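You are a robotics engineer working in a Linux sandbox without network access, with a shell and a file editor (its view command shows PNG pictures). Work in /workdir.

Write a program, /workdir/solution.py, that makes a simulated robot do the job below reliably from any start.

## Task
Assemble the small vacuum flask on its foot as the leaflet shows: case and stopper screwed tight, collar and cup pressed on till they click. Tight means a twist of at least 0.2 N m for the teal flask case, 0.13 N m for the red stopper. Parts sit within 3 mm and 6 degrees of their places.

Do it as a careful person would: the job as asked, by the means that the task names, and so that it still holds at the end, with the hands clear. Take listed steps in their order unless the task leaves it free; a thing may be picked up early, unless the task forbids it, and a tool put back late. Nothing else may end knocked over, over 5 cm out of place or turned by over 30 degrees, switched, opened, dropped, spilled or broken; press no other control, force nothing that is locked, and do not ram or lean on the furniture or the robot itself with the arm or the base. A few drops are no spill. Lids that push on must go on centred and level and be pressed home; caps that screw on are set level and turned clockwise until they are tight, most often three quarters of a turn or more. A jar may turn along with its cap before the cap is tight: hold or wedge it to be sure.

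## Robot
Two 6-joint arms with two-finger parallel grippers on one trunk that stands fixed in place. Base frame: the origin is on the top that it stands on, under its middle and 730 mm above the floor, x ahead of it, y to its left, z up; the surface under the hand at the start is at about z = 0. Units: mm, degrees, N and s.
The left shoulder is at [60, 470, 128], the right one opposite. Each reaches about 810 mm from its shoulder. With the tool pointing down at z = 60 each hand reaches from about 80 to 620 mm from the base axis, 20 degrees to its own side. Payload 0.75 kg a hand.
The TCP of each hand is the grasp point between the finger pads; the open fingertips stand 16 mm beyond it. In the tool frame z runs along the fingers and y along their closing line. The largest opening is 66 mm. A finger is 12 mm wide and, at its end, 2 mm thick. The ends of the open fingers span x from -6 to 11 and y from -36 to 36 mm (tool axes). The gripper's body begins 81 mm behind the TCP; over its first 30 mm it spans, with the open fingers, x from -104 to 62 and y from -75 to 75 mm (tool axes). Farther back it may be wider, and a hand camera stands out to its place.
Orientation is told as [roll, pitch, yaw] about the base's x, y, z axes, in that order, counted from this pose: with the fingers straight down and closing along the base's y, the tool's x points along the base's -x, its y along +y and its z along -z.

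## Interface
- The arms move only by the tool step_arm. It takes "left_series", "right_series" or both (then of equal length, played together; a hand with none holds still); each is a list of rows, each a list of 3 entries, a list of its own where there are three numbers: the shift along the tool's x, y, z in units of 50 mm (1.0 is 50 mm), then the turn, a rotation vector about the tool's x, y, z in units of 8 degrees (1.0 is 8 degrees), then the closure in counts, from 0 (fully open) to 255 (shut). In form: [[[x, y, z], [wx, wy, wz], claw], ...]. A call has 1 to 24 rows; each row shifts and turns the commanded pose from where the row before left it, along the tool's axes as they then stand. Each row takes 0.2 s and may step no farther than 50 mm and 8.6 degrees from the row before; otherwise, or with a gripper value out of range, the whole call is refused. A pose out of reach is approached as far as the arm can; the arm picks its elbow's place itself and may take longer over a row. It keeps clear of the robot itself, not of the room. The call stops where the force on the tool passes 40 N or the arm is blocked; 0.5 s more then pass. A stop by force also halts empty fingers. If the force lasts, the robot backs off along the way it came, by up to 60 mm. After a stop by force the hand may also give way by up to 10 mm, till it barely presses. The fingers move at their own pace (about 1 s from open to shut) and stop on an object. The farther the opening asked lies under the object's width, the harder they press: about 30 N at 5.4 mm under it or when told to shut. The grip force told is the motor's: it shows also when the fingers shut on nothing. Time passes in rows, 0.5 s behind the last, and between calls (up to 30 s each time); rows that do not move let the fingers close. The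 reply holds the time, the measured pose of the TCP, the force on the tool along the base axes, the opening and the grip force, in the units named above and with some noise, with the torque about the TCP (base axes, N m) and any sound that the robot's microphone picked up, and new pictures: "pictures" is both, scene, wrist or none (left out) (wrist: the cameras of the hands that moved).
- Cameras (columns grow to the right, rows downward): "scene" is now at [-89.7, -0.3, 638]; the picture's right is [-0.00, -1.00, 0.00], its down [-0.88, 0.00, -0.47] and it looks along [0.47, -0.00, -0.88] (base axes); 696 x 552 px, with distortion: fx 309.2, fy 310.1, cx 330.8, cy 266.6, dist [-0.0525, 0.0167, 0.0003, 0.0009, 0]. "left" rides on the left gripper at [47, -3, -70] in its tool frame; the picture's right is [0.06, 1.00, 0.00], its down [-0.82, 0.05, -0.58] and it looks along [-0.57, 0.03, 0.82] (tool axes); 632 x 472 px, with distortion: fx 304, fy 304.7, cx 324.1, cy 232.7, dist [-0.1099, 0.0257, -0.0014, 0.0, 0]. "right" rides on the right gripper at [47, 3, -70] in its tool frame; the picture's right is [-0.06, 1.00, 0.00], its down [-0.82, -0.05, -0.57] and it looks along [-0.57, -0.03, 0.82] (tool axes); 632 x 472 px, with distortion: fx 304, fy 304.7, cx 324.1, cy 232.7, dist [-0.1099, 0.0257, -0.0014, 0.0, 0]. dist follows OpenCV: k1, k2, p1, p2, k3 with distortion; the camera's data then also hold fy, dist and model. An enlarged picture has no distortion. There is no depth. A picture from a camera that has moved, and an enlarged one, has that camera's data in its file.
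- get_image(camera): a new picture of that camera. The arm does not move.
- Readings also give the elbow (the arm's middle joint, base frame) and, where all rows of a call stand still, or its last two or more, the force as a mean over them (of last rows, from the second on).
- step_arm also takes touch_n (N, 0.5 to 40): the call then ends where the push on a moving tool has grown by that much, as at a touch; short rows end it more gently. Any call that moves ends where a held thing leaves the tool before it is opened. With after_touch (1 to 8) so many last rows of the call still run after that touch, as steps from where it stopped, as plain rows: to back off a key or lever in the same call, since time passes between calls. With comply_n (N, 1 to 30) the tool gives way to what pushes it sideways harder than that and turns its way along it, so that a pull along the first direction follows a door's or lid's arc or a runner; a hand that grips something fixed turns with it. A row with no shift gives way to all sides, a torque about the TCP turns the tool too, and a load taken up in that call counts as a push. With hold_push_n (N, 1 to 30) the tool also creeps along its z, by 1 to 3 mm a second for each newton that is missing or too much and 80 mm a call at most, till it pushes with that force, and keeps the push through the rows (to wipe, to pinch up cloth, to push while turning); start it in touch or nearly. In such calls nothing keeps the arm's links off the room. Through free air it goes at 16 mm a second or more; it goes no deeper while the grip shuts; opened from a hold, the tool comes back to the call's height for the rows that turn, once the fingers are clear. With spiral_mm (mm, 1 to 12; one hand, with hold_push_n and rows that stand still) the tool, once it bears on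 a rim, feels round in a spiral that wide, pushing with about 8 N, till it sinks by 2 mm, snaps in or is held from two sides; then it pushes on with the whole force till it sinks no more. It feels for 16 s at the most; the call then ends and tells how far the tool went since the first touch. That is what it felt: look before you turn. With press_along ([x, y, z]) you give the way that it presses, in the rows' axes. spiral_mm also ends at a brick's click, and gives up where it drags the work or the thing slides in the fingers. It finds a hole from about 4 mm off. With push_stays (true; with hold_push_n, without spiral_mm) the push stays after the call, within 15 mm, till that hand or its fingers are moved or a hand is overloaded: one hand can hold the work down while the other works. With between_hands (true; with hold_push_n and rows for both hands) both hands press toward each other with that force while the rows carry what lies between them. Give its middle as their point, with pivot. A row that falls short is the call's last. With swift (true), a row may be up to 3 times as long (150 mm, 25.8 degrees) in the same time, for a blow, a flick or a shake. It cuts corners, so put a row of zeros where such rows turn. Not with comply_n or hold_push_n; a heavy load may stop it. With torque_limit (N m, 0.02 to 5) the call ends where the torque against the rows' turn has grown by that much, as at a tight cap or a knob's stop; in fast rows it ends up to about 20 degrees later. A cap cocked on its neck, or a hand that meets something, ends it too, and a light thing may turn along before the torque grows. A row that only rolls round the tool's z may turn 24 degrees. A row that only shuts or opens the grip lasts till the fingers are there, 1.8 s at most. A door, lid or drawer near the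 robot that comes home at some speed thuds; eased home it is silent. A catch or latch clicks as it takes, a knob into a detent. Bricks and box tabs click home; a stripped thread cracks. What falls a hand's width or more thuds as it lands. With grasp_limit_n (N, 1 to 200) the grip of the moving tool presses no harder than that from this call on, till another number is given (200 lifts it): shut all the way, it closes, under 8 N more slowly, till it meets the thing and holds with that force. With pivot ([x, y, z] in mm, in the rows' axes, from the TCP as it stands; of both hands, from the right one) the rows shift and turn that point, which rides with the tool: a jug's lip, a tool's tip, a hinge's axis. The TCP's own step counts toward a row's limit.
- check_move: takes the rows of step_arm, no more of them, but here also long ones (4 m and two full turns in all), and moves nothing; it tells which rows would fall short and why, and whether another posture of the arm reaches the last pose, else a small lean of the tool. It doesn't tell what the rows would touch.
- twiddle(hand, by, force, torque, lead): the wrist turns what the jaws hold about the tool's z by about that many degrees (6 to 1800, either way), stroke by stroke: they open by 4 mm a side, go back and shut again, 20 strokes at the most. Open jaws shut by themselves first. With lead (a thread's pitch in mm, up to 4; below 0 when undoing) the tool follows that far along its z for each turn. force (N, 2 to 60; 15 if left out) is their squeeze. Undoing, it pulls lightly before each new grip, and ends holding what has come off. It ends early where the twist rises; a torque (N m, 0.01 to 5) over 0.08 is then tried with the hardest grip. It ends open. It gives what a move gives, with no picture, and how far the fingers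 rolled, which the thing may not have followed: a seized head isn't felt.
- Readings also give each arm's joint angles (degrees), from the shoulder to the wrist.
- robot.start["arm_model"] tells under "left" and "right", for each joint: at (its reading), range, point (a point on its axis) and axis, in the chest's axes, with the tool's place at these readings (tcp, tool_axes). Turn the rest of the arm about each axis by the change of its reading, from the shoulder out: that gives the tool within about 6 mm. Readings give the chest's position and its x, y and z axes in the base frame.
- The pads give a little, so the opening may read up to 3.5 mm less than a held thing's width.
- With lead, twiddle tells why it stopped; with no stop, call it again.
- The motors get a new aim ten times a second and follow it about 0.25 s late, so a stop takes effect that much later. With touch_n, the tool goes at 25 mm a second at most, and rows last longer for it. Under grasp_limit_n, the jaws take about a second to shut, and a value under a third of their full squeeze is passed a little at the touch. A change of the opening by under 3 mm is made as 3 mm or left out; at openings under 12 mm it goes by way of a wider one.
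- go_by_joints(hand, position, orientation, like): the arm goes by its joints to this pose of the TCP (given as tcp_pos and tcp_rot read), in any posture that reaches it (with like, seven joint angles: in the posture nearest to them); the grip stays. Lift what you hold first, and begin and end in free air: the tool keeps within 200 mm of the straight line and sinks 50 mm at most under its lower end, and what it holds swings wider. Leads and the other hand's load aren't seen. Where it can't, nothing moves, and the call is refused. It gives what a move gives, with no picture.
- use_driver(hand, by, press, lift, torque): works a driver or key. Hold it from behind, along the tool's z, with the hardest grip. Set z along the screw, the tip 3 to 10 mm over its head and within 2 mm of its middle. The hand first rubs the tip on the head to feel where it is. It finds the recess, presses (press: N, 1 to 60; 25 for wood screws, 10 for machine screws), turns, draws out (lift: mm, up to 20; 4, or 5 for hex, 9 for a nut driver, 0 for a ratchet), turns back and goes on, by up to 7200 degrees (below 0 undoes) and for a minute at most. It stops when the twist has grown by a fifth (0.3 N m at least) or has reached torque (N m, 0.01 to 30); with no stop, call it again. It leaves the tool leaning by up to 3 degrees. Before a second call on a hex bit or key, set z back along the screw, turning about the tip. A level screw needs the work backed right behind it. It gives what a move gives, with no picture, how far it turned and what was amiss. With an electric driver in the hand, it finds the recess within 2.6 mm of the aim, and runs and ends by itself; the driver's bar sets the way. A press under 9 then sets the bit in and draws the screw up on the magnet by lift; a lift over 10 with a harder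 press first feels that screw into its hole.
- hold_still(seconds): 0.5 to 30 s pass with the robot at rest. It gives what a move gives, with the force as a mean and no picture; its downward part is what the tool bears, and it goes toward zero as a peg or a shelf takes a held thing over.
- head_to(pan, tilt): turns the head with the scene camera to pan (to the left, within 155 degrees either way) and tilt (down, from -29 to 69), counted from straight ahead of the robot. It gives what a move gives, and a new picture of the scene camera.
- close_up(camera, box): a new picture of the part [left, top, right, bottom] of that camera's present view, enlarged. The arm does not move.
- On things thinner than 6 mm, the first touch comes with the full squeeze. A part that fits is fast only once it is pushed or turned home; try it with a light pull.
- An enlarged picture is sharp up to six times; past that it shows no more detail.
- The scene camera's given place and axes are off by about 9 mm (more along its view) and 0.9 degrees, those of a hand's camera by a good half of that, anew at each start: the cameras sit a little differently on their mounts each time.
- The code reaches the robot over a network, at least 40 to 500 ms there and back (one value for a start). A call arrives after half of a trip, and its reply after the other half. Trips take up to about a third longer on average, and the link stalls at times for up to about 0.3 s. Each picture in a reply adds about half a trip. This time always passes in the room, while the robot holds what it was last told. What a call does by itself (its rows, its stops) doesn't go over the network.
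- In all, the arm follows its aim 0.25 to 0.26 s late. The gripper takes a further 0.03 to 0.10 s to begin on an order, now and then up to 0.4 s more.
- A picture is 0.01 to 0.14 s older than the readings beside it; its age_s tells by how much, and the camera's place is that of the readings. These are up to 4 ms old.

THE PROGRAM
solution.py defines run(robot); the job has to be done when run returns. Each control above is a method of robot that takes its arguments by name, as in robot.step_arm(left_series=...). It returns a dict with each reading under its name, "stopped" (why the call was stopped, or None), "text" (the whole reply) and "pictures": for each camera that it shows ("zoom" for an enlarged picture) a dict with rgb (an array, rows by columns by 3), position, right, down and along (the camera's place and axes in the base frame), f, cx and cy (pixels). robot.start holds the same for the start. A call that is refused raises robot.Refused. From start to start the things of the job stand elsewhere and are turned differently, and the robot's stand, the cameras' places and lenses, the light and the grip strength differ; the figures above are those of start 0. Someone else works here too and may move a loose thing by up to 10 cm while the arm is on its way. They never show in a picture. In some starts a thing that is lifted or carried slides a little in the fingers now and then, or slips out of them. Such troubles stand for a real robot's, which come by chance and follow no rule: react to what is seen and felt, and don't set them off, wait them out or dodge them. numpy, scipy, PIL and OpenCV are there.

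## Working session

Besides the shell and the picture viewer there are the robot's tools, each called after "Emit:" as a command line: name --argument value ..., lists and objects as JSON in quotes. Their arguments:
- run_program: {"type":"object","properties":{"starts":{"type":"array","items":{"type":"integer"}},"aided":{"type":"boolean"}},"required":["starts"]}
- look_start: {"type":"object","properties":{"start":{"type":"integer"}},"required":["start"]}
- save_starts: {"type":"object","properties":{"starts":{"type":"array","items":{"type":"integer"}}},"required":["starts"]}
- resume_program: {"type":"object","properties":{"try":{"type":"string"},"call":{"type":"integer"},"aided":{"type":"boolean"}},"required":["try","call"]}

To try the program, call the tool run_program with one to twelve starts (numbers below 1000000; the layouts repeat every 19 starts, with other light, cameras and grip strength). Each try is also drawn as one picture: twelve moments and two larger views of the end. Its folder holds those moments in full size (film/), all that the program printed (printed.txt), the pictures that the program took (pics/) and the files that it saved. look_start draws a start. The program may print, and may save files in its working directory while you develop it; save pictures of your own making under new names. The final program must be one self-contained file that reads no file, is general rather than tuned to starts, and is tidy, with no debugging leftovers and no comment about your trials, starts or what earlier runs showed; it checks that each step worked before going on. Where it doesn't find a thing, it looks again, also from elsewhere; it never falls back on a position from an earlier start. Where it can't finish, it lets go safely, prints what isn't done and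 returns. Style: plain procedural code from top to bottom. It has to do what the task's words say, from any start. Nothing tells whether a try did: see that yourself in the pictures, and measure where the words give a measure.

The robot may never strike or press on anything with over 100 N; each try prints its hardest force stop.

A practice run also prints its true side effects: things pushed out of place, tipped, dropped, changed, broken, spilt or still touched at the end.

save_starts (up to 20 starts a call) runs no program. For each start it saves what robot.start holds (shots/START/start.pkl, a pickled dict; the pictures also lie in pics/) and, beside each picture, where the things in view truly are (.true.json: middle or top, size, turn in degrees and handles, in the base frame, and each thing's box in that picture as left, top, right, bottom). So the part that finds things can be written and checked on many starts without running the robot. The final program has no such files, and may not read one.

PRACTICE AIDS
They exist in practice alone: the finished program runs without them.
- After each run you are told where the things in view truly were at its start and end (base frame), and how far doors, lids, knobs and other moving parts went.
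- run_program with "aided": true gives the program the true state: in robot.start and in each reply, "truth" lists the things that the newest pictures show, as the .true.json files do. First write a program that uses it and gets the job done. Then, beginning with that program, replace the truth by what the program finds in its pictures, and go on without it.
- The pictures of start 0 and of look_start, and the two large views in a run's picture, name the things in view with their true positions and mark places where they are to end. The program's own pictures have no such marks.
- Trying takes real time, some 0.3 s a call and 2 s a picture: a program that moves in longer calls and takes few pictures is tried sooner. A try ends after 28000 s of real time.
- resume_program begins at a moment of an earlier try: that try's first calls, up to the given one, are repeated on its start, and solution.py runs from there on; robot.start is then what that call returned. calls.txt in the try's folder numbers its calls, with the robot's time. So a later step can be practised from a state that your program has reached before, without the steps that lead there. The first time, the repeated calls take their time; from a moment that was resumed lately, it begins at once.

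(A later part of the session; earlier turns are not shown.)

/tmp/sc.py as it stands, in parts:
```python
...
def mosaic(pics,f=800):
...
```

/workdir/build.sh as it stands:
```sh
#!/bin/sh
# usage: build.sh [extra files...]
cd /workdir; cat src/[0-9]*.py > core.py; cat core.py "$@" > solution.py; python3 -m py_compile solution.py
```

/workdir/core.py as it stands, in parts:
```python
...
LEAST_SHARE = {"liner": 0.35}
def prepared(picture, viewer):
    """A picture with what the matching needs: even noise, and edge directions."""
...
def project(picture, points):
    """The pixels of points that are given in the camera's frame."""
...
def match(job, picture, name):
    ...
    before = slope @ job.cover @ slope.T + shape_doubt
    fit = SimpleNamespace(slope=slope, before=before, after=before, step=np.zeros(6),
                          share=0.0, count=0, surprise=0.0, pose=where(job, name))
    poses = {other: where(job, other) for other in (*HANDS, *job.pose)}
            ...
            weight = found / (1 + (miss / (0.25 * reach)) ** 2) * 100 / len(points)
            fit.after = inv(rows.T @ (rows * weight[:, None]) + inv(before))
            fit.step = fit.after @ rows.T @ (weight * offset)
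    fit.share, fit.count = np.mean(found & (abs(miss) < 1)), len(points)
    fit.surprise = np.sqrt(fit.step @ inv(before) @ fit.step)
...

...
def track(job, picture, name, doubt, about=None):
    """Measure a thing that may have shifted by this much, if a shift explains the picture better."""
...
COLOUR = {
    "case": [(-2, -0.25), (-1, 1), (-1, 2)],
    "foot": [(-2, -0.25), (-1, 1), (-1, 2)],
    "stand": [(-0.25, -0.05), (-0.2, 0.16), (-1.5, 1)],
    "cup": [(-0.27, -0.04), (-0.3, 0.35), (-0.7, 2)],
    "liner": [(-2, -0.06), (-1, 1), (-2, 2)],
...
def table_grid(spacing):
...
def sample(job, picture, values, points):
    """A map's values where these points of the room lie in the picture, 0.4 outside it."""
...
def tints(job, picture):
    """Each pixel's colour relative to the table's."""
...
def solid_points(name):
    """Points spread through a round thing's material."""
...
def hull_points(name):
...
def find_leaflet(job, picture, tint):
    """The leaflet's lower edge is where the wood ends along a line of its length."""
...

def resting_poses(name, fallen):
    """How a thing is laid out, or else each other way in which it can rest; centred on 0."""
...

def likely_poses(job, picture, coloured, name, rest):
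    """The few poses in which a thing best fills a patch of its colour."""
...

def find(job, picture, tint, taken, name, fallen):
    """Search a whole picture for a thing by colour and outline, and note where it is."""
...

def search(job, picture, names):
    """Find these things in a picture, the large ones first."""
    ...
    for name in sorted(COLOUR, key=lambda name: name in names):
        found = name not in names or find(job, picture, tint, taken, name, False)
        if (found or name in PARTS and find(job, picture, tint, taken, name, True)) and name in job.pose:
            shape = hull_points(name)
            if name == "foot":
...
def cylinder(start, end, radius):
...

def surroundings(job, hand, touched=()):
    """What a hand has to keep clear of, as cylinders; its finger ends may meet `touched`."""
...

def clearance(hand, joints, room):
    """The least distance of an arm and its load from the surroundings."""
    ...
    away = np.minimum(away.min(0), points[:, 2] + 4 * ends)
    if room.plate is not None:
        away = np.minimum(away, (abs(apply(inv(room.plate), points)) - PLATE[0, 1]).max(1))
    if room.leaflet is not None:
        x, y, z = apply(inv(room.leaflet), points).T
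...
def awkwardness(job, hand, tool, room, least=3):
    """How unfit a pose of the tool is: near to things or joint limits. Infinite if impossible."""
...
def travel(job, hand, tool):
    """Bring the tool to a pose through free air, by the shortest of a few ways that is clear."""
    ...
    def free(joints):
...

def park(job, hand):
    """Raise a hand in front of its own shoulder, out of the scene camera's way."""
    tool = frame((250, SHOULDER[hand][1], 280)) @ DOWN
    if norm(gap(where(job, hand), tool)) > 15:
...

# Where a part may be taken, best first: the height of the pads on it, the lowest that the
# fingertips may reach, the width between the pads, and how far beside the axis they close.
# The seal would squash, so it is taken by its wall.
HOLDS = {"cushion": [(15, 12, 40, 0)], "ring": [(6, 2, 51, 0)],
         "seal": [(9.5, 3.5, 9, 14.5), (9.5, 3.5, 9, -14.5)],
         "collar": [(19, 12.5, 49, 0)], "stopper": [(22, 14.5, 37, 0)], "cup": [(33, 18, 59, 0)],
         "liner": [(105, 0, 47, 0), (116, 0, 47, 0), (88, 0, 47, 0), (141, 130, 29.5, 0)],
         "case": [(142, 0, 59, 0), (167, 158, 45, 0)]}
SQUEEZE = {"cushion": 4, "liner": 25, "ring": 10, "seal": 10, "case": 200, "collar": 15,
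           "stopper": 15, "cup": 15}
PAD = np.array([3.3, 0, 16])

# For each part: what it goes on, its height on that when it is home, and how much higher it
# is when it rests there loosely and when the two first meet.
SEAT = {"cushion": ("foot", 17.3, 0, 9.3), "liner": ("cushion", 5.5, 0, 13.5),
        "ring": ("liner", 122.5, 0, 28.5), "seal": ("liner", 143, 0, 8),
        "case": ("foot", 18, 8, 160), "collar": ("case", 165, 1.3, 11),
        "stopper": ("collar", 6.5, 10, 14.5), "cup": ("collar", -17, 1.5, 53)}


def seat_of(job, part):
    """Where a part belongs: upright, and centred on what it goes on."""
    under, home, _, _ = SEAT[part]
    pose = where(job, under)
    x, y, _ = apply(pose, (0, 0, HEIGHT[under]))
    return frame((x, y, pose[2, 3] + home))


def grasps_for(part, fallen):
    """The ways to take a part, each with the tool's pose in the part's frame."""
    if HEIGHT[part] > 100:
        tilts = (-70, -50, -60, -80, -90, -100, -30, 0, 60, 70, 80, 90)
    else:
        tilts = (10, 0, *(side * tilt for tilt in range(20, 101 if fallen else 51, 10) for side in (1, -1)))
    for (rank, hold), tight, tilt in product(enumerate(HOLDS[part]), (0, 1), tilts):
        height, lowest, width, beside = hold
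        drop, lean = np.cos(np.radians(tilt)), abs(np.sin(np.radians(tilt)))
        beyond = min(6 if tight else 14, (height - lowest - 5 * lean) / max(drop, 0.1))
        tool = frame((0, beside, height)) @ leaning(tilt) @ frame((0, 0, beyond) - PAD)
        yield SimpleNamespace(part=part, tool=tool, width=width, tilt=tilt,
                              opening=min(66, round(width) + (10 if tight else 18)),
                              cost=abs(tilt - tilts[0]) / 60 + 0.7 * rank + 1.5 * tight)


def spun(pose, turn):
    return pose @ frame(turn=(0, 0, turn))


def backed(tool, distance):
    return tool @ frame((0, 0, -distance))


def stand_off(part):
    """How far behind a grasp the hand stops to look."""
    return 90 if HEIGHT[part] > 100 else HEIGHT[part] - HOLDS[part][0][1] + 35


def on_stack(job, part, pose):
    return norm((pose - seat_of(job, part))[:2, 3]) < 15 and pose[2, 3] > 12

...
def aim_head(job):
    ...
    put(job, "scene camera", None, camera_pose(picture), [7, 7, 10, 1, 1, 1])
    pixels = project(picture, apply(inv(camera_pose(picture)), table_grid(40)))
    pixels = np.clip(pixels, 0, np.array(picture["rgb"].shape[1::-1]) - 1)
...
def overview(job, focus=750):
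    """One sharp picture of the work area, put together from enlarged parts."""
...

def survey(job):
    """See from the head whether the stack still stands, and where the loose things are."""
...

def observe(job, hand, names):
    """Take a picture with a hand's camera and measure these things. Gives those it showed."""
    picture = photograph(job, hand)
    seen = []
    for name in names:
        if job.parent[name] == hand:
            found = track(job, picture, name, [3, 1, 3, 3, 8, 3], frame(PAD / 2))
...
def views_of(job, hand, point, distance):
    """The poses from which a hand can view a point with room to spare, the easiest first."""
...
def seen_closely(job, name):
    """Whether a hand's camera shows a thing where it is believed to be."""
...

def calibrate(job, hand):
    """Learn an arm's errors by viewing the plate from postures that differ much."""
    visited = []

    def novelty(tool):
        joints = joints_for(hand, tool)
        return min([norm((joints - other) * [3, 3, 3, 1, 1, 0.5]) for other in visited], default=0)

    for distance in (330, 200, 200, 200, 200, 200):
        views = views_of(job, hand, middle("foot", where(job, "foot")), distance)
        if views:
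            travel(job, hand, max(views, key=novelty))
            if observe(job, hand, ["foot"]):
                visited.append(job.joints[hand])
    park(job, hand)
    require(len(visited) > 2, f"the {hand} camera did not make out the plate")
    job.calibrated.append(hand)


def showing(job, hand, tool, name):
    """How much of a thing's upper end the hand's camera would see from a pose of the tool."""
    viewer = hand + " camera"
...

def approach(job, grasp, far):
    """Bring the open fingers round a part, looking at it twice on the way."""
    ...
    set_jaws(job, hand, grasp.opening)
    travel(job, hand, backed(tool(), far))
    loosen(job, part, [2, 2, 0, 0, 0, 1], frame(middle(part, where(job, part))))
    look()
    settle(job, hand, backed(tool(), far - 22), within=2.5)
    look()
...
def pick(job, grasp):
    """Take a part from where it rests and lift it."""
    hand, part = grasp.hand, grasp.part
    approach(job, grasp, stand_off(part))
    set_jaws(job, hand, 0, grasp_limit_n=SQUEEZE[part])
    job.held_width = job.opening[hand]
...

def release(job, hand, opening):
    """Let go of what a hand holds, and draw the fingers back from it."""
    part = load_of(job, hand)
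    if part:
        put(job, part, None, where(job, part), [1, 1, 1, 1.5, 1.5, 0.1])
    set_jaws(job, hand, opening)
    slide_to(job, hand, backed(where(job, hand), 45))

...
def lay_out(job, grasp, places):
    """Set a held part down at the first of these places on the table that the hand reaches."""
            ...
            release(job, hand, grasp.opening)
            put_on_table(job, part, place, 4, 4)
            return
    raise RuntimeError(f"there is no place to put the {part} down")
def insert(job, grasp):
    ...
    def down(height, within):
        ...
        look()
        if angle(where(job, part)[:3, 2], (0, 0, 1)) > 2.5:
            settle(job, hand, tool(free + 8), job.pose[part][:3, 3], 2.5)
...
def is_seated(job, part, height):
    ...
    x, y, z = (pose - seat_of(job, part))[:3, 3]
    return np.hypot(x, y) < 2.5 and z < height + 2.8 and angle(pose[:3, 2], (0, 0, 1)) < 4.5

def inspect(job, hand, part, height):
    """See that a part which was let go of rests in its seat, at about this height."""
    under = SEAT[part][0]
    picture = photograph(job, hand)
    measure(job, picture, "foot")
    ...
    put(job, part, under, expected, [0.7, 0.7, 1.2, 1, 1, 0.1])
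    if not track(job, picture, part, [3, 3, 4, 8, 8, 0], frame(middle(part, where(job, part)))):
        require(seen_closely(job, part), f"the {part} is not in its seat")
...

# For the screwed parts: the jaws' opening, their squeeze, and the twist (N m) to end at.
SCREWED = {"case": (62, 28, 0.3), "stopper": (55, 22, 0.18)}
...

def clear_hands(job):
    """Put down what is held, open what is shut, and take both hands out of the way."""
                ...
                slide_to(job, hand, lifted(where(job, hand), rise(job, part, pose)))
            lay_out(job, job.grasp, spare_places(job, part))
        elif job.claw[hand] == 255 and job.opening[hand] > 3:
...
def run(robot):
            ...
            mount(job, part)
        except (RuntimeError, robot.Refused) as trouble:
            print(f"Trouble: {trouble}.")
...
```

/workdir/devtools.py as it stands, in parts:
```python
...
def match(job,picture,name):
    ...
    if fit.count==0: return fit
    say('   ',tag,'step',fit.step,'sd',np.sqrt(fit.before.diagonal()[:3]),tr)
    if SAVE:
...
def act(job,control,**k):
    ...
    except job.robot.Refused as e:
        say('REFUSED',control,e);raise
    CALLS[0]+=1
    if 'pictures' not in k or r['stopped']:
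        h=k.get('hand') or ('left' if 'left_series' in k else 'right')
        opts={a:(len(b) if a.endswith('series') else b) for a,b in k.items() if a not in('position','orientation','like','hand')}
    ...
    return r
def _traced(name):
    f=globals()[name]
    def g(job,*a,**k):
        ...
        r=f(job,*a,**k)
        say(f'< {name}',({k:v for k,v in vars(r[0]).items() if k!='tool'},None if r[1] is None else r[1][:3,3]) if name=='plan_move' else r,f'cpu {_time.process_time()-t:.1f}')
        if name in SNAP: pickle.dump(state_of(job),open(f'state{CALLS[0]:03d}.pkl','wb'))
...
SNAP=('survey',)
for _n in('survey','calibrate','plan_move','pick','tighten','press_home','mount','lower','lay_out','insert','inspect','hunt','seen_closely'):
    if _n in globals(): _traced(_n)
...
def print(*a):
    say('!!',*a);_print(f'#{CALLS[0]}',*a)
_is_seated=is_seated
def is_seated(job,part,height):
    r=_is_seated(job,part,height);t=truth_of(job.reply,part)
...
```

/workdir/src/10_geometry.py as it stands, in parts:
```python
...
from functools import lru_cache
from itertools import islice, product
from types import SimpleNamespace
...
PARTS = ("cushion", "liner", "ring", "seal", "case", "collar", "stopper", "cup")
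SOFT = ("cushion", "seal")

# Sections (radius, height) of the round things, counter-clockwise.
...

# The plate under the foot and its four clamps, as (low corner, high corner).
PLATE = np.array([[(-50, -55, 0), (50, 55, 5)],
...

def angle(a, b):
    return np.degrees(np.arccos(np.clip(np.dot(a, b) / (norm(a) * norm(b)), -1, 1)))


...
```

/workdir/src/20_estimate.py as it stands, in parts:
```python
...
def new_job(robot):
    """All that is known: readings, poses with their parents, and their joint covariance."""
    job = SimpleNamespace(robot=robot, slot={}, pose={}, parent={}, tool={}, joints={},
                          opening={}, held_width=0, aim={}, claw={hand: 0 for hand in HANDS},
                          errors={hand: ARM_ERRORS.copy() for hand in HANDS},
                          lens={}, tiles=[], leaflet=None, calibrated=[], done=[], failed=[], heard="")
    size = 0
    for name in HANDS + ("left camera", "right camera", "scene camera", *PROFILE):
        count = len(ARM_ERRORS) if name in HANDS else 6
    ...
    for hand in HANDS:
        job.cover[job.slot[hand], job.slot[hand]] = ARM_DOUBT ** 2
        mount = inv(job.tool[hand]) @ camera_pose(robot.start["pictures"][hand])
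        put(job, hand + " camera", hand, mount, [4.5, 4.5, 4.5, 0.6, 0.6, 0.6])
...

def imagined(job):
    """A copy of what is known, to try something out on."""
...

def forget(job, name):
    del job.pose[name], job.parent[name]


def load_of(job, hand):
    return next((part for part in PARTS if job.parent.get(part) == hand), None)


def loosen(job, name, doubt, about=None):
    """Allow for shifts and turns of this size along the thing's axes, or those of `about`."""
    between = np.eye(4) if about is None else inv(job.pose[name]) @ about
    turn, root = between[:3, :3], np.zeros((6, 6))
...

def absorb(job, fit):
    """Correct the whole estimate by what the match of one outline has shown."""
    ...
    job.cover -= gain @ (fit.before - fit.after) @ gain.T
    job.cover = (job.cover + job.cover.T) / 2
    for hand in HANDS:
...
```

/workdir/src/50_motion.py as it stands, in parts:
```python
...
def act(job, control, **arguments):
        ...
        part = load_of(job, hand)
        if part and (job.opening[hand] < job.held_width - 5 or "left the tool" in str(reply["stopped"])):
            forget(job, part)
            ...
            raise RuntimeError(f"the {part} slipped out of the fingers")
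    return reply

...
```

```bash
cd /workdir && cp -r src /tmp/src_028 && python3 - <<'E'
import re
def sub(f,a,b,n=1):
    s=open('src/'+f).read(); assert s.count(a)>=1,(f,a); assert n!=1 or s.count(a)==1,(f,a,s.count(a)); open('src/'+f,'w').write(s.replace(a,b))
def between(f,a,b,new):
    s=open('src/'+f).read(); i=s.index(a); j=s.index(b,i) if b else len(s); open('src/'+f,'w').write(s[:i]+new+s[j:])

# ---- geometry
sub('10_geometry.py','''# The plate under the foot''','''# The tilts at which a thing can rest on the table; at the first it is laid out.
RESTS = {"foot": (0,), "stand": (0,), "cushion": (0, 180, 90), "liner": (90, 180),
         "ring": (0, 180, 90), "seal": (0, 180, 90), "case": (90, 0, 180),
         "collar": (0, 180, 57.7), "stopper": (0, 180, 63.4, 90), "cup": (0, 180, 90, 107.6)}

# For each part: what it goes on, its height on that when it is home, and how much higher it
# is when it rests there loosely and when the two first meet.
SEAT = {"cushion": ("foot", 17.3, 0, 9.3), "liner": ("cushion", 5.5, 0, 13.5),
        "ring": ("liner", 122.5, 0, 28.5), "seal": ("liner", 143, 0, 8),
        "case": ("foot", 18, 8, 160), "collar": ("case", 165, 1.3, 11),
        "stopper": ("collar", 6.5, 10, 14.5), "cup": ("collar", -17, 1.5, 53)}

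# The plate under the foot''')
sub('10_geometry.py','''def angle(a, b):
    return np.degrees(np.arccos(np.clip(np.dot(a, b) / (norm(a) * norm(b)), -1, 1)))
''','''def spun(pose, turn):
    return pose @ frame(turn=(0, 0, turn))


def backed(tool, distance):
    return tool @ frame((0, 0, -distance))


def angle(a, b):
    return np.degrees(np.arccos(np.clip(np.dot(a, b) / (norm(a) * norm(b)), -1, 1)))


def tilt_of(pose):
    return angle(pose[:3, 2], (0, 0, 1))
''')

# ---- estimate
between('20_estimate.py','    job = SimpleNamespace(robot=robot','    size = 0','''    job = SimpleNamespace(
        robot=robot, slot={}, pose={}, parent={}, tool={}, joints={}, opening={}, aim={},
        claw={hand: 0 for hand in HANDS}, errors={hand: ARM_ERRORS.copy() for hand in HANDS},
        lens={}, tiles=[], leaflet=None, calibrated=[], done=[], upset=set(), failed=[],
        grasp=None, held_width=0, heard="")
''')
sub('20_estimate.py','''        job.cover[job.slot[hand], job.slot[hand]] = ARM_DOUBT ** 2
''','''        doubt_arm(job, hand)
''')
sub('20_estimate.py','''def imagined(job):''','''def doubt_arm(job, hand):
    """Take an arm's errors to be as uncertain as before any picture."""
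    job.cover[job.slot[hand]] = job.cover[:, job.slot[hand]] = 0
    job.cover[job.slot[hand], job.slot[hand]] = ARM_DOUBT ** 2


def imagined(job):''')
sub('20_estimate.py','''def forget(job, name):
    del job.pose[name], job.parent[name]
''','''def forget(job, name):
    del job.pose[name], job.parent[name]


def lose(job, part):
    """Note that a part has fallen: it may now lie anywhere and any way up."""
    forget(job, part)
    job.upset.add(part)
    if part in job.done:
        job.done.remove(part)
''')
between('20_estimate.py','def absorb(job, fit):','    job.cover = (job.cover + job.cover.T)','''def seat_of(job, part):
    """Where a part belongs: upright, and centred on what it goes on."""
    under, home, _, _ = SEAT[part]
    pose = where(job, under)
    x, y, _ = apply(pose, (0, 0, HEIGHT[under]))
    return frame((x, y, pose[2, 3] + home))


def put_in_seat(job, part, height):
    under = SEAT[part][0]
    pose = inv(where(job, under)) @ lifted(seat_of(job, part), height)
    put(job, part, under, pose, [0.7, 0.7, 1.2, 1, 1, 0.1])


def absorb(job, fit):
    """Correct the whole estimate by what the match of one outline has shown."""
    before = fit.slope @ job.cover @ fit.slope.T + fit.shape_doubt
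    after = inv(inv(before) + fit.weight)
    gain = job.cover @ fit.slope.T @ inv(before)
    change = gain @ after @ fit.pull
    job.cover -= gain @ (before - after) @ gain.T
''')

# ---- outline
sub('30_outline.py','''    fit = SimpleNamespace(slope=slope, before=before, after=before, step=np.zeros(6),
''','''    fit = SimpleNamespace(slope=slope, shape_doubt=shape_doubt, step=np.zeros(6),
''')
sub('30_outline.py','''            fit.after = inv(rows.T @ (rows * weight[:, None]) + inv(before))
            fit.step = fit.after @ rows.T @ (weight * offset)
''','''            fit.weight, fit.pull = rows.T @ (rows * weight[:, None]), rows.T @ (weight * offset)
            fit.step = np.linalg.solve(fit.weight + inv(before), fit.pull)
''')

# ---- find
between('40_find.py','def resting_poses','def likely_poses','''def on_table(name, tilt):
    """The pose of a thing that touches the table over the origin, its axis tilted so far."""
    if name == "foot":
        return np.eye(4)
    pose = frame(turn=(0, tilt, 0)) @ frame((0, 0, -HEIGHT[name] / 2))
    return lifted(pose, -apply(pose, hull_points(name))[:, 2].min())


def of_colour(tint, name):
    low, high = np.array(COLOUR[name]).T
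    return ((tint > low) & (tint < high)).all(-1)


''')
between('40_find.py','def find(job','def search','''def find(job, picture, coloured, name, tilts):
    """Search a whole picture for a thing by colour and outline, and note where it is."""
    best = 0, None
    for tilt in tilts:
        for score, pose in likely_poses(job, picture, coloured, name, on_table(name, tilt)):
            trial = imagined(job)
            put_on_table(trial, name, pose, 6, 1 if name == "foot" else 5 if name in LONG else 12)
            fit = match(trial, picture, name)
            if fit.share > LEAST_SHARE.get(name, 0.55) and fit.share + score > best[0]:
                loosen(trial, name, [100, 100, 0, 0, 0, 0], frame(middle(name, pose)))
                absorb(trial, fit)
                best = fit.share + score, trial
    if best[1] is not None:
        vars(job).update(vars(best[1]))
    return best[1] is not None


''')
between('40_find.py','        found = name not in names','            shape = hull_points','''        if name in names:
            coloured = np.where(taken, np.float32(0.3), of_colour(tint, name))
            if name in job.upset or not find(job, picture, coloured, name, RESTS[name][:1]):
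                find(job, picture, coloured, name, RESTS[name])
        if name in job.pose:
''')
sub('10_geometry.py','SOFT = ("cushion", "seal")','SOFT = ("cushion", "seal")\nLONG = ("liner", "case")')

# ---- motion
between('50_motion.py','        if part and (job.opening','    return reply','''        shut = job.opening[hand] < job.held_width - 5
        if part and (shut or "left the tool" in str(reply["stopped"])):
            lose(job, part)
            job.aim[hand] = None
            raise RuntimeError(f"the {part} slipped out of the fingers")
''')

# ---- plan
between('60_plan.py','def surroundings','def clearance','''def other_hand(hand):
    return HANDS[hand == "left"]


def surroundings(job, hand, touched=()):
    """What a hand has to keep clear of, mostly as cylinders; its finger ends may meet `touched`."""
    other = other_hand(hand)
    elbow, wrist = (link[:3, 3] for link in link_poses(other, job.joints[other])[2:4])
    solids = [(*cylinder(*piece), np.inf, False) for piece in (*TRUNK, (elbow, wrist, 45))]
    blocks = [(inv(where(job, other)), hand_boxes(job.opening[other]))]
    load = np.zeros((0, 3))
    for name in PROFILE:
        if name in job.pose and job.parent[name] == hand:
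            load = apply(job.pose[name], hull_points(name))
        elif name in job.pose:
            pose = where(job, name)
            solids.append((inv(pose), RADIUS[name], HEIGHT[name], np.inf, name in touched))
            if name == "foot":
                solids.append((inv(pose), 46, 15, np.inf, False))
                blocks.append((inv(pose), PLATE[:1]))
            if name == "case":
                top = middle(name, pose)[2] + (47 if abs(pose[2, 2]) > 0.9 else 25)
                solids.append((inv(pose @ frame((0, 0, 52))), 53, 80, top, name in touched))
    into, radius, length, top, allowed = map(np.array, zip(*solids))
    return SimpleNamespace(into=into, radius=radius[:, None], length=length[:, None],
                           top=top[:, None], allowed=allowed, blocks=blocks, load=load,
                           leaflet=job.leaflet, opening=round(job.opening[hand]))


''')
between('60_plan.py','    if room.plate is not None','    if room.leaflet is not None','''    for into, boxes in room.blocks:
        local = apply(into, points).T
        outside = np.maximum(boxes[:, 0, :, None] - local, local - boxes[:, 1, :, None])
        away = np.minimum(away, outside.max(1).min(0))
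''')
between('60_plan.py','# Where a part may be taken',None,'''# Where a part may be taken, best first: the height of the pads on it, the lowest that the
# fingertips may reach, the width between the pads, and how far beside the axis they close.
# The seal would squash, so it is taken by its wall.
HOLDS = {"cushion": [(15, 12, 40, 0)], "ring": [(6, 2, 51, 0)],
         "seal": [(9.5, 3.5, 9, 14.5), (9.5, 3.5, 9, -14.5)],
         "collar": [(19, 12.5, 49, 0)], "stopper": [(22, 14.5, 37, 0)], "cup": [(33, 18, 59, 0)],
         "liner": [(105, 0, 47, 0), (116, 0, 47, 0), (88, 0, 47, 0), (141, 130, 29.5, 0)],
         "case": [(142, 0, 59, 0), (167, 158, 45, 0)]}
SQUEEZE = {"cushion": 4, "liner": 25, "ring": 10, "seal": 10, "case": 200, "collar": 15,
           "stopper": 15, "cup": 15}
# The heights at which a part is taken across its whole width, just to shift it or turn it over.
WAISTS = {"cushion": [9.5], "liner": [70, 40, 105], "ring": [4.5], "seal": [5], "case": [142, 35],
          "collar": [15], "stopper": [19], "cup": [25]}
PAD = np.array([3.3, 0, 16])


def new_grasp(part, point, tilt, beyond, **rest):
    """A grasp with the fingertips so far beyond a point of the part; its tool is in that frame."""
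    tool = frame(point) @ leaning(tilt) @ frame((0, 0, beyond) - PAD)
    return SimpleNamespace(part=part, tool=tool, tilt=tilt, **rest)


def placing_grasps(part):
    """The grasps with which a part can be put into its seat."""
    tilts = (10, 0, 20, -20, 30, -30, 40, -40, 50, -50)
    if part in LONG:
        tilts = (-70, -50, -60, -80, -90, -100, -30, 0, 60, 70, 80, 90)
    for (rank, hold), tight, tilt in product(enumerate(HOLDS[part]), (0, 1), tilts):
        height, lowest, width, beside = hold
        drop, lean = np.cos(np.radians(tilt)), abs(np.sin(np.radians(tilt)))
        beyond = min(6 if tight else 14, (height - lowest - 5 * lean) / max(drop, 0.1))
        yield new_grasp(part, (0, beside, height), tilt, beyond, width=width, squeeze=SQUEEZE[part],
                        opening=min(66, round(width) + (10 if tight else 18)),
                        back=90 if part in LONG else HEIGHT[part] - lowest + 35,
                        cost=abs(tilt - tilts[0]) / 60 + 0.7 * rank + 1.5 * tight)


def shifting_grasps(part):
    """Grasps from any side, for a part that has to be laid out anew."""
    width = 2 * RADIUS[part]
    for height, beyond, tilt in product(WAISTS[part], (10, 5, 2), range(-180, 180, 5)):
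        yield new_grasp(part, (0, 0, height), tilt, beyond, width=width,
                        squeeze=3 if part in SOFT else SQUEEZE[part],
                        opening=min(66, round(width) + 16), back=35 + width / 2 + beyond,
                        cost=3 / beyond)


def on_stack(job, part, pose):
    return norm((pose - seat_of(job, part))[:2, 3]) < 15 and pose[2, 3] > 12


def rise(job, part, pose):
    """How far a part has to be lifted from a pose to be free."""
    if on_stack(job, part, pose):
        return max(10, seat_of(job, part)[2, 3] + SEAT[part][3] + 15 - pose[2, 3])
    return 35


def room_at(job, hand, part, pose):
    """The surroundings of an empty hand that works on a part in this pose."""
    trial = imagined(job)
    put(trial, part, None, pose, np.zeros(6))
    stack = ["foot", *job.done] if on_stack(job, part, pose) else []
    return surroundings(trial, hand, [part, *stack])


def best_turn(job, hand, pose, grip, room, back, up):
    """The least awkward turn of a grip about a part's axis, with room to draw back and to lift."""
    best = np.inf, None
    high = (pose @ grip)[2, 3] > 100
    for turn in range(0, 360, 10):
        tool = spun(pose, turn) @ grip
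        cost = 4 * abs(tool[2, 1]) if abs(tool[2, 1]) < 0.5 and (high or tool[2, 2] < -0.3) else np.inf
        for other in (tool, backed(tool, back), lifted(tool, up)):
            if cost < best[0]:
                cost += awkwardness(job, hand, other, room) / 2
        if cost < best[0]:
            best = cost, turn
    return best


def ways_to_reach(job, part, grasps, up, hands=HANDS):
    """Those of the grasps that reach a part where it rests, with hand and turn; the best first."""
    pose, ways = where(job, part), []
    rooms = {hand: room_at(job, hand, part, pose) for hand in hands}
    for grasp, hand in product(grasps, hands):
        rooms[hand].opening = grasp.opening
        cost, turn = best_turn(job, hand, pose, grasp.tool, rooms[hand], grasp.back, up)
        if turn is not None:
            cost += sum((part, hand) == (name, used) and abs(tilt - grasp.tilt) < 15
                        for name, used, tilt in job.failed)
            ways.append(SimpleNamespace(**dict(vars(grasp), hand=hand, turn=turn,
                                               cost=grasp.cost + cost)))
    return sorted(ways, key=lambda grasp: grasp.cost)


def best_way(job, part, ways, goal):
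    """The one of these grasps by which a part is best set down at the goal, if any."""
    rooms = {hand: room_at(job, hand, part, goal) for hand in HANDS}
    best, up = (np.inf, None), rise(job, part, goal)
    for grasp in ways:
        if grasp.cost < best[0]:
            rooms[grasp.hand].opening = grasp.opening
            cost, _ = best_turn(job, grasp.hand, goal, grasp.tool, rooms[grasp.hand], 45, up)
            if grasp.cost + cost < best[0]:
                best = grasp.cost + cost, grasp
    return best[1]


def way_to_seat(job, part):
    """The best grasp that takes a part from where it rests straight to its seat, if any."""
    pose = where(job, part)
    if part in LONG or tilt_of(pose) < 30:
        ways = ways_to_reach(job, part, placing_grasps(part), rise(job, part, pose))
        return best_way(job, part, ways, seat_of(job, part))
    return None


def spare_places(job, part, tilt):
    """Poses in which a part can be set down with room around it, those in easy reach first."""
    others = [apply(where(job, name), solid_points(name))
              for name in PROFILE if name in job.pose and name != part]
    others = np.vstack(others + [apply(where(job, "foot"), list(product(*PLATE[0].T)))])
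    side = np.sign(where(job, part)[1, 3])
    spots = sorted(product(range(160, 401, 40), range(-440, 441, 40), [0]),
                   key=lambda spot: norm(np.subtract(spot, (300, 240 * side, 0))))
    rest, points = on_table(part, tilt), solid_points(part)
    for spot, turn in product(spots, range(0, 360, 45) if tilt else [0]):
        pose = frame(spot, (0, 0, turn)) @ rest
        if norm(apply(pose, points)[:, None, :2] - others[:, :2], axis=2).min() > 45:
            yield pose


def way_to_table(job, part):
    """A grasp and a pose on the table that bring a part nearer to its seat.

    What lies upside down can't be righted in one go: it is set down on its edge to topple.
    """
    pose = where(job, part)
    ways = ways_to_reach(job, part, shifting_grasps(part), rise(job, part, pose))
    require(ways, f"neither hand can take the {part} where it lies")
    usual = RESTS[part][0]
    for tilt in [usual] + [t for t in (65, 70, 75, 80, 90) if t < tilt_of(pose) - 30] + [tilt_of(pose)]:
        near = [grasp for grasp in ways if abs(abs(grasp.tilt) - tilt) < 62]
        for place in islice(spare_places(job, part, tilt), 40 if near else 0):
            trial = imagined(job)
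            put(trial, part, None, place, np.zeros(6))
            grasp = best_way(job, part, near[:30], place)
            if grasp and (tilt != usual or way_to_seat(trial, part)):
                return grasp, place
    raise RuntimeError(f"the {part} can't be brought to its seat from how it lies")


def from_above(job, part, depth, opening, tilts):
    """A grasp down a part's axis, with the fingertips this far below its top."""
    grasps = [new_grasp(part, (0, 0, HEIGHT[part] - depth), tilt, 0, opening=opening, back=back,
                        cost=abs(tilt) / 20 + 20 / back) for tilt in tilts for back in (45, 25)]
    ways = ways_to_reach(job, part, grasps, 0)
    require(ways, f"neither hand reaches the {part} from above")
    return ways[0]


def from_beside(job, hand, part, height):
    """A grasp that holds a part of the stack and leaves the room above it to the other hand."""
    grasps = [new_grasp(part, (0, 0, height), tilt, 8, opening=66, back=55, cost=abs(tilt + 90) / 30)
              for tilt in (-100, -90, -80, -70)]
    ways = ways_to_reach(job, part, grasps, 0, [hand])
    require(ways, f"the {hand} hand does not reach the {part} from beside")
    return ways[0]
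''')

# ---- look
sub('70_look.py','''    pixels = project(picture, apply(inv(camera_pose(picture)), table_grid(40)))''','''    job.lens["scene"] = picture
    pixels = project(picture, apply(inv(camera_pose(picture)), table_grid(40)))''')
between('70_look.py','def survey','def observe','''def look_closer(job, part):
    """Make sure which way up a fallen part lies, in a much enlarged picture."""
    lens = job.lens["scene"]
    centre = project(lens, apply(inv(where(job, "scene camera")), middle(part, where(job, part))))
    centre = np.clip(centre, 80, np.array(lens["rgb"].shape[1::-1]) - 81)
    picture = enlarged(job, "scene", np.r_[centre - 80, centre + 80])
    search(job, prepared(picture, "scene camera"), [part])


def stacked(job):
    """The parts that are on the stack, whether made fast or not, from the top down."""
    return [part for part in PARTS[::-1] if job.parent.get(part) in ("foot", *PARTS)]


def locate(job, picture):
    """Find the things whose place is not known or has changed."""
    wanted = [name for name in COLOUR if name not in job.pose]
    for part in PARTS:
        if part in job.pose and job.parent[part] is None:
            loosen(job, part, [2, 2, 0, 0, 0, 2], frame(middle(part, where(job, part))))
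            if not measure(job, picture, part):
                wanted.append(part)
    search(job, picture, wanted)
    for part in wanted:
        if part in job.upset and part in job.pose:
            look_closer(job, part)
        elif part in job.upset and part == PARTS[len(job.done)]:
            put_in_seat(job, part, SEAT[part][2])
            inside = apply(where(job, part), solid_points(part))
            if sample(job, picture, of_colour(tints(job, picture), part), inside).mean() < 0.5:
                forget(job, part)


def survey(job):
    """See from the head where the loose things are, and whether the stack still stands."""
    picture = overview(job)
    locate(job, picture)
    stack = stacked(job)
    for part in stack:
        fast = part in job.done and "case" in job.done
        if fast or track(job, picture, part, [2, 2, 2, 2, 2, 0]) or seen_closely(job, part):
            break
        print(f"The {part} has left its place.")
        lose(job, part)
    if stacked(job) != stack:
        locate(job, picture)


''')
between('70_look.py','def calibrate','def showing','''def calibrate(job, hand):
    """Learn an arm's errors by viewing the plate from postures that differ much."""
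    visited, seen = [], []

    def novelty(tool):
        joints = reading_for(job, hand, tool)
        return min([norm((joints - other) * [3, 3, 3, 1, 1, 0.5]) for other in visited], default=0)

    doubt_arm(job, hand)
    for distance in (330, 200, 200, 200, 200, 200):
        views = views_of(job, hand, middle("foot", where(job, "foot")), distance)
        if views:
            travel(job, hand, max(views, key=novelty))
            seen += observe(job, hand, ["foot"])
            visited.append(job.joints[hand])
    park(job, hand)
    require(len(seen) > 3, f"the {hand} camera did not make out the plate")
    job.calibrated.append(hand)


''')

# ---- steps
sub('80_steps.py','def approach(job, grasp, far):','def approach(job, grasp):')
sub('80_steps.py','backed(tool(), far))','backed(tool(), grasp.back))')
sub('80_steps.py','backed(tool(), far - 22)','backed(tool(), max(grasp.back - 22, 15))')
sub('80_steps.py','approach(job, grasp, stand_off(part))','approach(job, grasp)')
sub('80_steps.py','grasp_limit_n=SQUEEZE[part]','grasp_limit_n=grasp.squeeze')
sub('80_steps.py','def release(job, hand, opening):','def release(job, hand, opening, back=45):')
sub('80_steps.py','''    if part:
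        put(job, part, None, where(job, part), [1, 1, 1, 1.5, 1.5, 0.1])
    set_jaws(job, hand, opening)
    slide_to(job, hand, backed(where(job, hand), 45))''','''    if part:
        put(job, part, None, where(job, part), [1, 1, 1, 1.5, 1.5, 0.1])
    set_jaws(job, hand, opening)
    slide_to(job, hand, backed(where(job, hand), back))''')
sub('80_steps.py','''            put_on_table(job, part, place, 4, 4)
''','''            park(job, hand)
            lose(job, part)
''')
sub('80_steps.py','''            require(grasp''' if 0 else '''        if angle(where(job, part)[:3, 2], (0, 0, 1)) > 2.5:''','''        if tilt_of(where(job, part)) > 2.5:''')
sub('80_steps.py','angle(pose[:3, 2], (0, 0, 1)) < 4.5','tilt_of(pose) < 4.5')
between('80_steps.py','    under = SEAT[part][0]\n    picture','    if not track(job, picture, part, [3, 3, 4','''    picture = photograph(job, hand)
    measure(job, picture, "foot")
    put_in_seat(job, part, height)
''')
between('80_steps.py','# For the screwed parts','def clear_hands','''# For the screwed parts: how deep the fingers reach down them, the jaws' opening, their
# squeeze, and the twist (N m) to end at.
SCREWED = {"case": (11, 62, 28, 0.3), "stopper": (9, 50, 22, 0.22)}
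# For the pressed parts: the opening at which both fingertips stand on them.
PRESSED = {"collar": 36, "cup": 20}


def turn_down(job, hand, rows, pace, torque):
    """Turn what the fingers hold clockwise under a light push. True where the twist ended it."""
    for _ in range(0, rows, 20):
        steps = [np.array([0, 0, 0, 0, 0, pace])] * 20
        send_rows(job, hand, steps, hold_push_n=3, torque_limit=torque)
        if job.reply["stopped"]:
            return "torque" in job.reply["stopped"]
    return False


def hold_collar(job, hand):
    """Grip the collar from the side, as it would turn along with the stopper."""
    approach(job, from_beside(job, hand, "collar", 11))
    set_jaws(job, hand, 0, grasp_limit_n=20)
    require(job.opening[hand] > 40, "the fingers missed the collar")


def tighten(job, part):
    """Screw a part down, stroke by stroke, till its twist stops the wrist even in a slow turn."""
    depth, opening, squeeze, torque = SCREWED[part]
    grasp = from_above(job, part, depth, opening, [0])
    hand, helper = grasp.hand, other_hand(grasp.hand)
    if part == "stopper":
        hold_collar(job, helper)
        grasp = from_above(job, part, depth, opening, [0])
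    approach(job, grasp)
    for _ in range(8):
        joints = job.joints[hand]
        wound = np.r_[joints[:5], -160 * JOINT_SIGN[hand][5]]
        follow(job, hand, joint_path(hand, joints, wound, 35))
        loosen(job, part, [0.5, 0.5, 3, 0.3, 0.3, 0])
        observe(job, hand, ["foot", part])
        axes = where(job, hand)
        heading = np.degrees(np.arctan2(-axes[0, 1], axes[1, 1]))
        settle(job, hand, frame(where(job, part)[:3, 3], (0, 0, heading)) @ grasp.tool, within=1.2)
        set_jaws(job, hand, 0, grasp_limit_n=squeeze)
        require(job.opening[hand] > opening - 25, f"the fingers missed the {part}")
        tight = turn_down(job, hand, 60, 5, torque) and turn_down(job, hand, 20, 1, torque)
        take_aim(job, hand)
        set_jaws(job, hand, opening)
        if tight:
            break
    release(job, hand, opening, grasp.back)
    if part == "stopper":
        release(job, helper, 66)
    require(tight, f"the {part} does not get tight")
    inspect(job, hand, part, 0)


def press_home(job, part):
    """Press on a part with both fingertips, harder and harder, till it clicks."""
    grasp = from_above(job, part, -4, PRESSED[part], (0, 10, -10, 20, -20))
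    hand = grasp.hand
    approach(job, grasp)
    downward = (-where(job, hand)[2, :3]).tolist()
    for force in (8, 16, 23, 30):
        send_rows(job, hand, [np.zeros(6)] * 10, hold_push_n=force, press_along=downward)
        if "snap" in job.heard:
            break
    take_aim(job, hand)
    slide_to(job, hand, lifted(where(job, hand), 12))
    release(job, hand, 60, grasp.back - 10)
    require("snap" in job.heard, f"the {part} did not click")
    inspect(job, hand, part, 0)


# ---------------------------------------------------------------- the job

def mount(job, part):
    """Take one step toward having a part home on the stack, and note it when it is."""
    if not is_seated(job, part, SEAT[part][2]):
        job.grasp, job.heard = way_to_seat(job, part), ""
        if job.grasp is None:
            job.grasp, place = way_to_table(job, part)
            pick(job, job.grasp)
            lay_out(job, job.grasp, chain([place], spare_places(job, part, tilt_of(place))))
            return
        pick(job, job.grasp)
        insert(job, job.grasp)
        park(job, job.grasp.hand)
    elif not seen_closely(job, part):
        lose(job, part)
        raise RuntimeError(f"the {part} is not in its seat")
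    if part in SCREWED:
        tighten(job, part)
    if part in PRESSED:
        press_home(job, part)
    job.done.append(part)


''')
sub('80_steps.py','lay_out(job, job.grasp, spare_places(job, part))','''tilts = RESTS[part][0], tilt_of(pose)
            lay_out(job, job.grasp, chain(*(spare_places(job, part, tilt) for tilt in tilts)))''')
sub('80_steps.py','except (RuntimeError, robot.Refused) as trouble','except Exception as trouble')
sub('10_geometry.py','import islice, product','import chain, islice, product')
s=open('devtools.py').read()
s=s.replace("np.sqrt(fit.before.diagonal()[:3])","np.sqrt((fit.slope@job.cover@fit.slope.T).diagonal()[:3])")
s=s.replace("({k:v for k,v in vars(r[0]).items() if k!='tool'},None if r[1] is None else r[1][:3,3]) if name=='plan_move' else r","brief(r)")
s=s.replace("def _traced(name):","""def brief(r):
    if isinstance(r,SimpleNamespace): return ' '.join(f'{k}={v:.1f}' if isinstance(v,float) else f'{k}={v}' for k,v in vars(r).items() if k!='tool')
    if isinstance(r,tuple): return [brief(x) for x in r]
    if isinstance(r,np.ndarray) and r.shape==(4,4): return f'{r[:3,3].round()} axis {r[:3,2].round(2)}'
    return r
def _traced(name):""")
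s=s.replace("'plan_move',","'way_to_seat','way_to_table','from_above','from_beside','hold_collar','look_closer',")
s=s.replace("""        say('REFUSED',control,e);raise
""","""        say('REFUSED',control,e);raise
    except RuntimeError:
        CALLS[0]+=1;say('LOST',CALLS[0],job.reply['stopped'],job.reply.get('heard'),[(h,where(job,h)[:3,3].round(),job.opening[h]) for h in HANDS]);raise
""")
s=s.replace("    say('!!',*a);_print(f'#{CALLS[0]}',*a)","""    say('!!',*a);_print(f'#{CALLS[0]}',*a)
    import sys,traceback
    if sys.exc_info()[0] not in(None,RuntimeError): _print(traceback.format_exc()[-900:])""")
open('devtools.py','w').write(s)
E
grep -n "resting_poses\|stand_off\|grasps_for\|ways_to_take\|plan_move\|\.before\|\.after\|HEIGHT\[part\] [<>] 100\|HEIGHT\[name\] [<>] 100" src/*.py; ./build.sh devtools.py && python3 -m pyflakes core.py 2>&1 | head; cat /tmp/t6.py | head -40; cat /tmp/t7.py | head -40
```

```text
src/30_outline.py:102:        points, tangents = round_edges(PROFILE[name], eye, 1.5 if HEIGHT[name] < 100 else 2.5)
src/80_steps.py:124:        centre(job, hand, job.pose[part][:3, 3], seat_of(job, part)[:3, 3], 0.5 if HEIGHT[part] < 100 else 1)
python3.13: No module named pyflakes
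import sys; sys.path.insert(0,'/tmp')
from sc import *
import time,core
print({n:[[round(angle(p[:3,2],(0,0,1))) for p in resting_poses(n,f)] for f in(False,True)] for n in PARTS})
_m=core.match;rec=[]
def m2(job,pic,n):
    f=_m(job,pic,n);rec.append((n,f.share,middle(n,f.pose),f.pose[:3,2]));return f
core.match=m2
for s in range(19,38):
    job,pics,T=load(s);pic=prepared(mosaic(pics[1:],750),'scene camera');t=time.time();rec.clear()
    miss=search(job,pic,list(COLOUR));T['stand']=frame((62,129,0))@T['foot']
    d={n:middle(n,where(job,n))-middle(n,T[n]) for n in job.pose if n in T};m=np.median(list(d.values()),0)
    bad={n:(np.round(d[n]-m),round(angle(where(job,n)[:3,2],T[n][:3,2]))) for n in d if norm(d[n]-m)>8 or angle(where(job,n)[:3,2],T[n][:3,2])>3}
    wrong={}
    for n,sh,c,a in rec:
        if norm(c-middle(n,T[n])-m)>15 or angle(a,T[n][:3,2])>10: wrong[n]=max(wrong.get(n,0),round(float(sh),2))
    print(s,miss,bad,'leaf',job.leaflet[:2,3],round(np.degrees(job.leaflet[1,0])),len(rec),round(time.time()-t,1),{k:v for k,v in wrong.items() if v>.4})
import sys; sys.path.insert(0,'/tmp')
from sc import *
import time,core
for s in range(19,38):
    job,pics,T=load(s);pic=prepared(mosaic(pics[1:],750),'scene camera');t=time.time()
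    job.leaflet=find_leaflet(job,pic,tints(job,pic));T['stand']=frame((62,129,0))@T['foot']
    for n in T: put(job,n,None,T[n],[.1]*6)
    out=[];t=time.time()
    for n in PARTS:
        p=plan_move(job,n);out.append(f"{n[:3]}:{p.hand[0]}{p.tilt},{p.opening}{'@%d,%d'%(apply(p.tool,PAD-[0,0,8])[2],p.turn) if HEIGHT[n]>100 else ''}({p.cost:.1f})" if p else n+':NONE')
        put(job,n,None,seat_of(job,n),[.1]*6);job.done.append(n)
    print(s,' '.join(out),round(time.time()-t))
```

```bash
cd /workdir && python3 - <<'E'
s=open('src/80_steps.py').read()
s=s.replace("""        hold_collar(job, helper)
        grasp = from_above(job, part, depth, opening, [0])
""","""        hold_collar(job, helper)
""").replace("0.5 if HEIGHT[part] < 100 else 1)","1 if part in LONG else 0.5)")
open('src/80_steps.py','w').write(s)
s=open('src/30_outline.py').read().replace("1.5 if HEIGHT[name] < 100 else 2.5","2.5 if name in LONG else 1.5");open('src/30_outline.py','w').write(s)
E
./build.sh devtools.py; cat /tmp/sc.py; cat > /tmp/t7.py <<'E'
import sys; sys.path.insert(0,'/tmp')
from sc import *
import time,core
def parked(job):
    for h in HANDS: job.joints[h]=joints_for(h,frame((250, SHOULDER[h][1], 280)) @ DOWN)
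for s in range(19,38):
    job,pics,T=load(s);pic=prepared(mosaic(pics[1:],750),'scene camera');t=time.time();parked(job)
    job.leaflet=find_leaflet(job,pic,tints(job,pic));T['stand']=frame((62,129,0))@T['foot']
    for n in T: put(job,n,None,T[n],[.1]*6)
    out=[];t=time.time()
    for n in PARTS:
        p=way_to_seat(job,n)
        if not p:
            p,pl=way_to_table(job,n);out.append(f'[{n} relay {p.hand} {p.tilt} to {pl[:3,3].round()}]')
        elif p.cost>2.5: out.append(f"{n[:3]}:{p.hand[0]}{p.tilt},{p.opening}({p.cost:.1f})")
        put(job,n,None,lifted(seat_of(job,n),SEAT[n][2]),[.1]*6)
        try:
            if n in SCREWED: g=from_above(job,n,*SCREWED[n][:2],[0]);out.append(f'T{g.hand[0]}{g.back}({g.cost:.1f})')
            if n=='stopper':
                b=from_beside(job,other_hand(g.hand),'collar',11);out.append(f'HOLD{b.tilt}({b.cost:.1f})')
                job.joints[b.hand]=reading_for(job,b.hand,spun(where(job,'collar'),b.turn)@b.tool);job.opening[b.hand]=47
                tool=spun(where(job,n),g.turn)@g.tool;room=room_at(job,g.hand,n,where(job,n));room.opening=50
                out.append('free %.0f'%min(clearance(g.hand,joints_for(g.hand,spun(lifted(tool,-10),a)),room) for a in range(0,360,10)));parked(job);job.opening[b.hand]=66
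            if n in PRESSED: g=from_above(job,n,-4,PRESSED[n],(0,10,-10,20,-20));out.append(f'P{g.hand[0]}{g.tilt},{g.back}({g.cost:.1f})')
        except RuntimeError as e: out.append(str(e))
        put(job,n,None,seat_of(job,n),[.1]*6);job.done.append(n)
    print(s,T['foot'][:2,3],' '.join(out),round(time.time()-t),flush=True)
E
sed -i '/^print({n/d' /tmp/t6.py; (timeout 550 python3 /tmp/t6.py > /tmp/t6.out 2>&1 &) ; timeout 560 python3 /tmp/t7.py; cat /tmp/t6.out
```

```text
import sys,glob,pickle; sys.path.insert(0,'/workdir')
from core import *
from mont import mont
from PIL import Image
np.set_printoptions(precision=2,suppress=True,linewidth=170)
TRUE={'cushion':'black liner cushion','liner':'silvered glass liner','ring':'orange shoulder ring','seal':'white mouth seal','case':'teal flask case','collar':'cream pouring collar','stopper':'red stopper','cup':'cream cup','foot':'flask foot'}
def true_pose(n,t):
    c=np.array(t['centre'],float)
    if t['tilt']==0: return frame((c[0],c[1],0))
    R=frame(turn=(0,0,t['yaw']))@frame(turn=(90,0,0));c[2]=RADIUS[n]
    if n=='case': c+=10*R[:3,0]
    return frame(c)@R@frame((0,0,-HEIGHT[n]/2))
def mosaic(pics,f=800):
    c=[(np.array([[0,0],p['rgb'].shape[1::-1]])-[p['cx'],p['cy']])/p['f'] for p in pics]
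    lo=np.min(c,(0,1));hi=np.max(c,(0,1));size=((hi-lo)*f).astype(int);rgb=np.zeros((size[1],size[0],3),np.uint8)
    for p in pics:
        k=f/p['f'];M=np.array([[k,0,-lo[0]*f-k*p['cx']],[0,k,-lo[1]*f-k*p['cy']]])
        cv2.warpAffine(p['rgb'],M,size,rgb,borderMode=cv2.BORDER_TRANSPARENT)
    return dict(rgb=rgb,f=f,cx=-lo[0]*f,cy=-lo[1]*f)
def load(s):
    d=glob.glob(f'/workdir/runs/01[01]_start{s}')[0];pics,tr=pickle.load(open(d+'/scene.pkl','rb'))
    T={n:true_pose(n,t) for n in TRUE for t in tr if t['name']==TRUE[n]}
    st=pickle.load(open(f'/workdir/shots/{s-19}/start.pkl','rb'))
    import json
    for t in json.load(open(f'/workdir/shots/{s-19}/pics/000_scene.true.json'))['things']:
        if t['name']=='flask foot': T['foot']=frame((t['centre'][0],t['centre'][1],0))
    job=new_job(SimpleNamespace(start=st))
    for h in HANDS: job.joints[h]=joints_for(h,frame((250,SHOULDER[h][1],280))@DOWN)
    put(job,'scene camera',None,camera_pose(pics[0]),[7,7,10,1,1,1])
    return job,pics,T
if __name__=='__main__':
    C={};out=[]
    for s in range(19,38):
        job,pics,T=load(s);pic=prepared(mosaic(pics[1:]),'scene camera')
        if 'foot' not in T: print('nofoot',s);continue
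        for n in T: put(job,n,None,T[n],[.3,.3,.3,.2,.2,.2])
        put(job,'stand',None,frame((70,130,0))@T['foot'],[10,10,.1,.1,.1,.1])
        r={}
        for n in('foot','ring','cup','stopper','seal','cushion','collar','case','liner','stand'):
            f=match(job,pic,n);r[n]=round(float(f.share),2)
            if f.share>.5 and f.surprise<6: absorb(job,f)
        print(s,list(r.values()),(where(job,'stand')-T['foot'])[:2,3],round(pic['grain'],2))
        L=np.log(cv2.GaussianBlur(pic['rgb'],(0,0),1).astype(np.float32)+6);F=np.dstack([L[...,0]-L[...,1],L[...,2]-L[...,1],L[...,1]])
        tab=np.median(F[pic['rgb'].sum(2)>0],0);C.setdefault('table',[]).append([tab]*3)
        for n in job.pose:
            if n not in PROFILE: continue
            sec=np.array(PROFILE[n],float);r0={'foot':10,'stand':27.5,'cushion':15,'ring':20,'seal':15,'collar':19,'stopper':10,'cup':18,'case':20,'liner':12}[n]
            a=np.random.rand(300)*6.3;z=np.random.rand(300)*120+20 if HEIGHT[n]>100 else HEIGHT[n]-1-np.random.rand(300)*{'cup':50,'stand':30}.get(n,2)
            px=project(pic,apply(inv(where(job,'scene camera'))@where(job,n),np.c_[r0*np.cos(a),r0*np.sin(a),z+0*a])).round().astype(int)
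            px=np.clip(px,0,np.array(F.shape[1::-1])-1)
            C.setdefault(n,[]).append(np.percentile(F[px[:,1],px[:,0]]-tab,[10,50,90],axis=0))
        out.append(Image.fromarray(pic['rgb']))
    for n,v in C.items(): v=np.array(v);print(n,'p10',v[:,0].min(0),'med',v[:,1].min(0),v[:,1].mean(0),v[:,1].max(0),'p90',v[:,2].max(0))
    mont([out[i] for i in(2,5,8,9,12,14)],'/tmp/a.png',3,.5)
19 [250.  30.] Tl45(0.8) Pl0,45(1.0) Tl45(1.2) HOLD-90(0.9) free 0 Pl10,45(1.2) 9
20 [250. -20.] Tr45(0.9) Pr10,45(1.2) Tr25(1.5) HOLD-90(0.9) free 0 Pr10,45(1.2) 8Traceback (most recent call last):
  File "/tmp/t7.py", line 14, in <module>
    p,pl=way_to_table(job,n);out.append(f'[{n} relay {p.hand} {p.tilt} to {pl[:3,3].round()}]')
         ~~~~~~~~~~~~^^^^^^^
  File "/workdir/core.py", line 1239, in way_to_table
    require(ways, f"neither hand can take the {part} where it lies")
    ~~~~~~~^^^^^^^^^^^^^^^^^^^^^^^^^^^^^^^^^^^^^^^^^^^^^^^^^^^^^^^^^
  File "/workdir/core.py", line 818, in require
    raise RuntimeError(trouble)
RuntimeError: neither hand can take the liner where it lies
```

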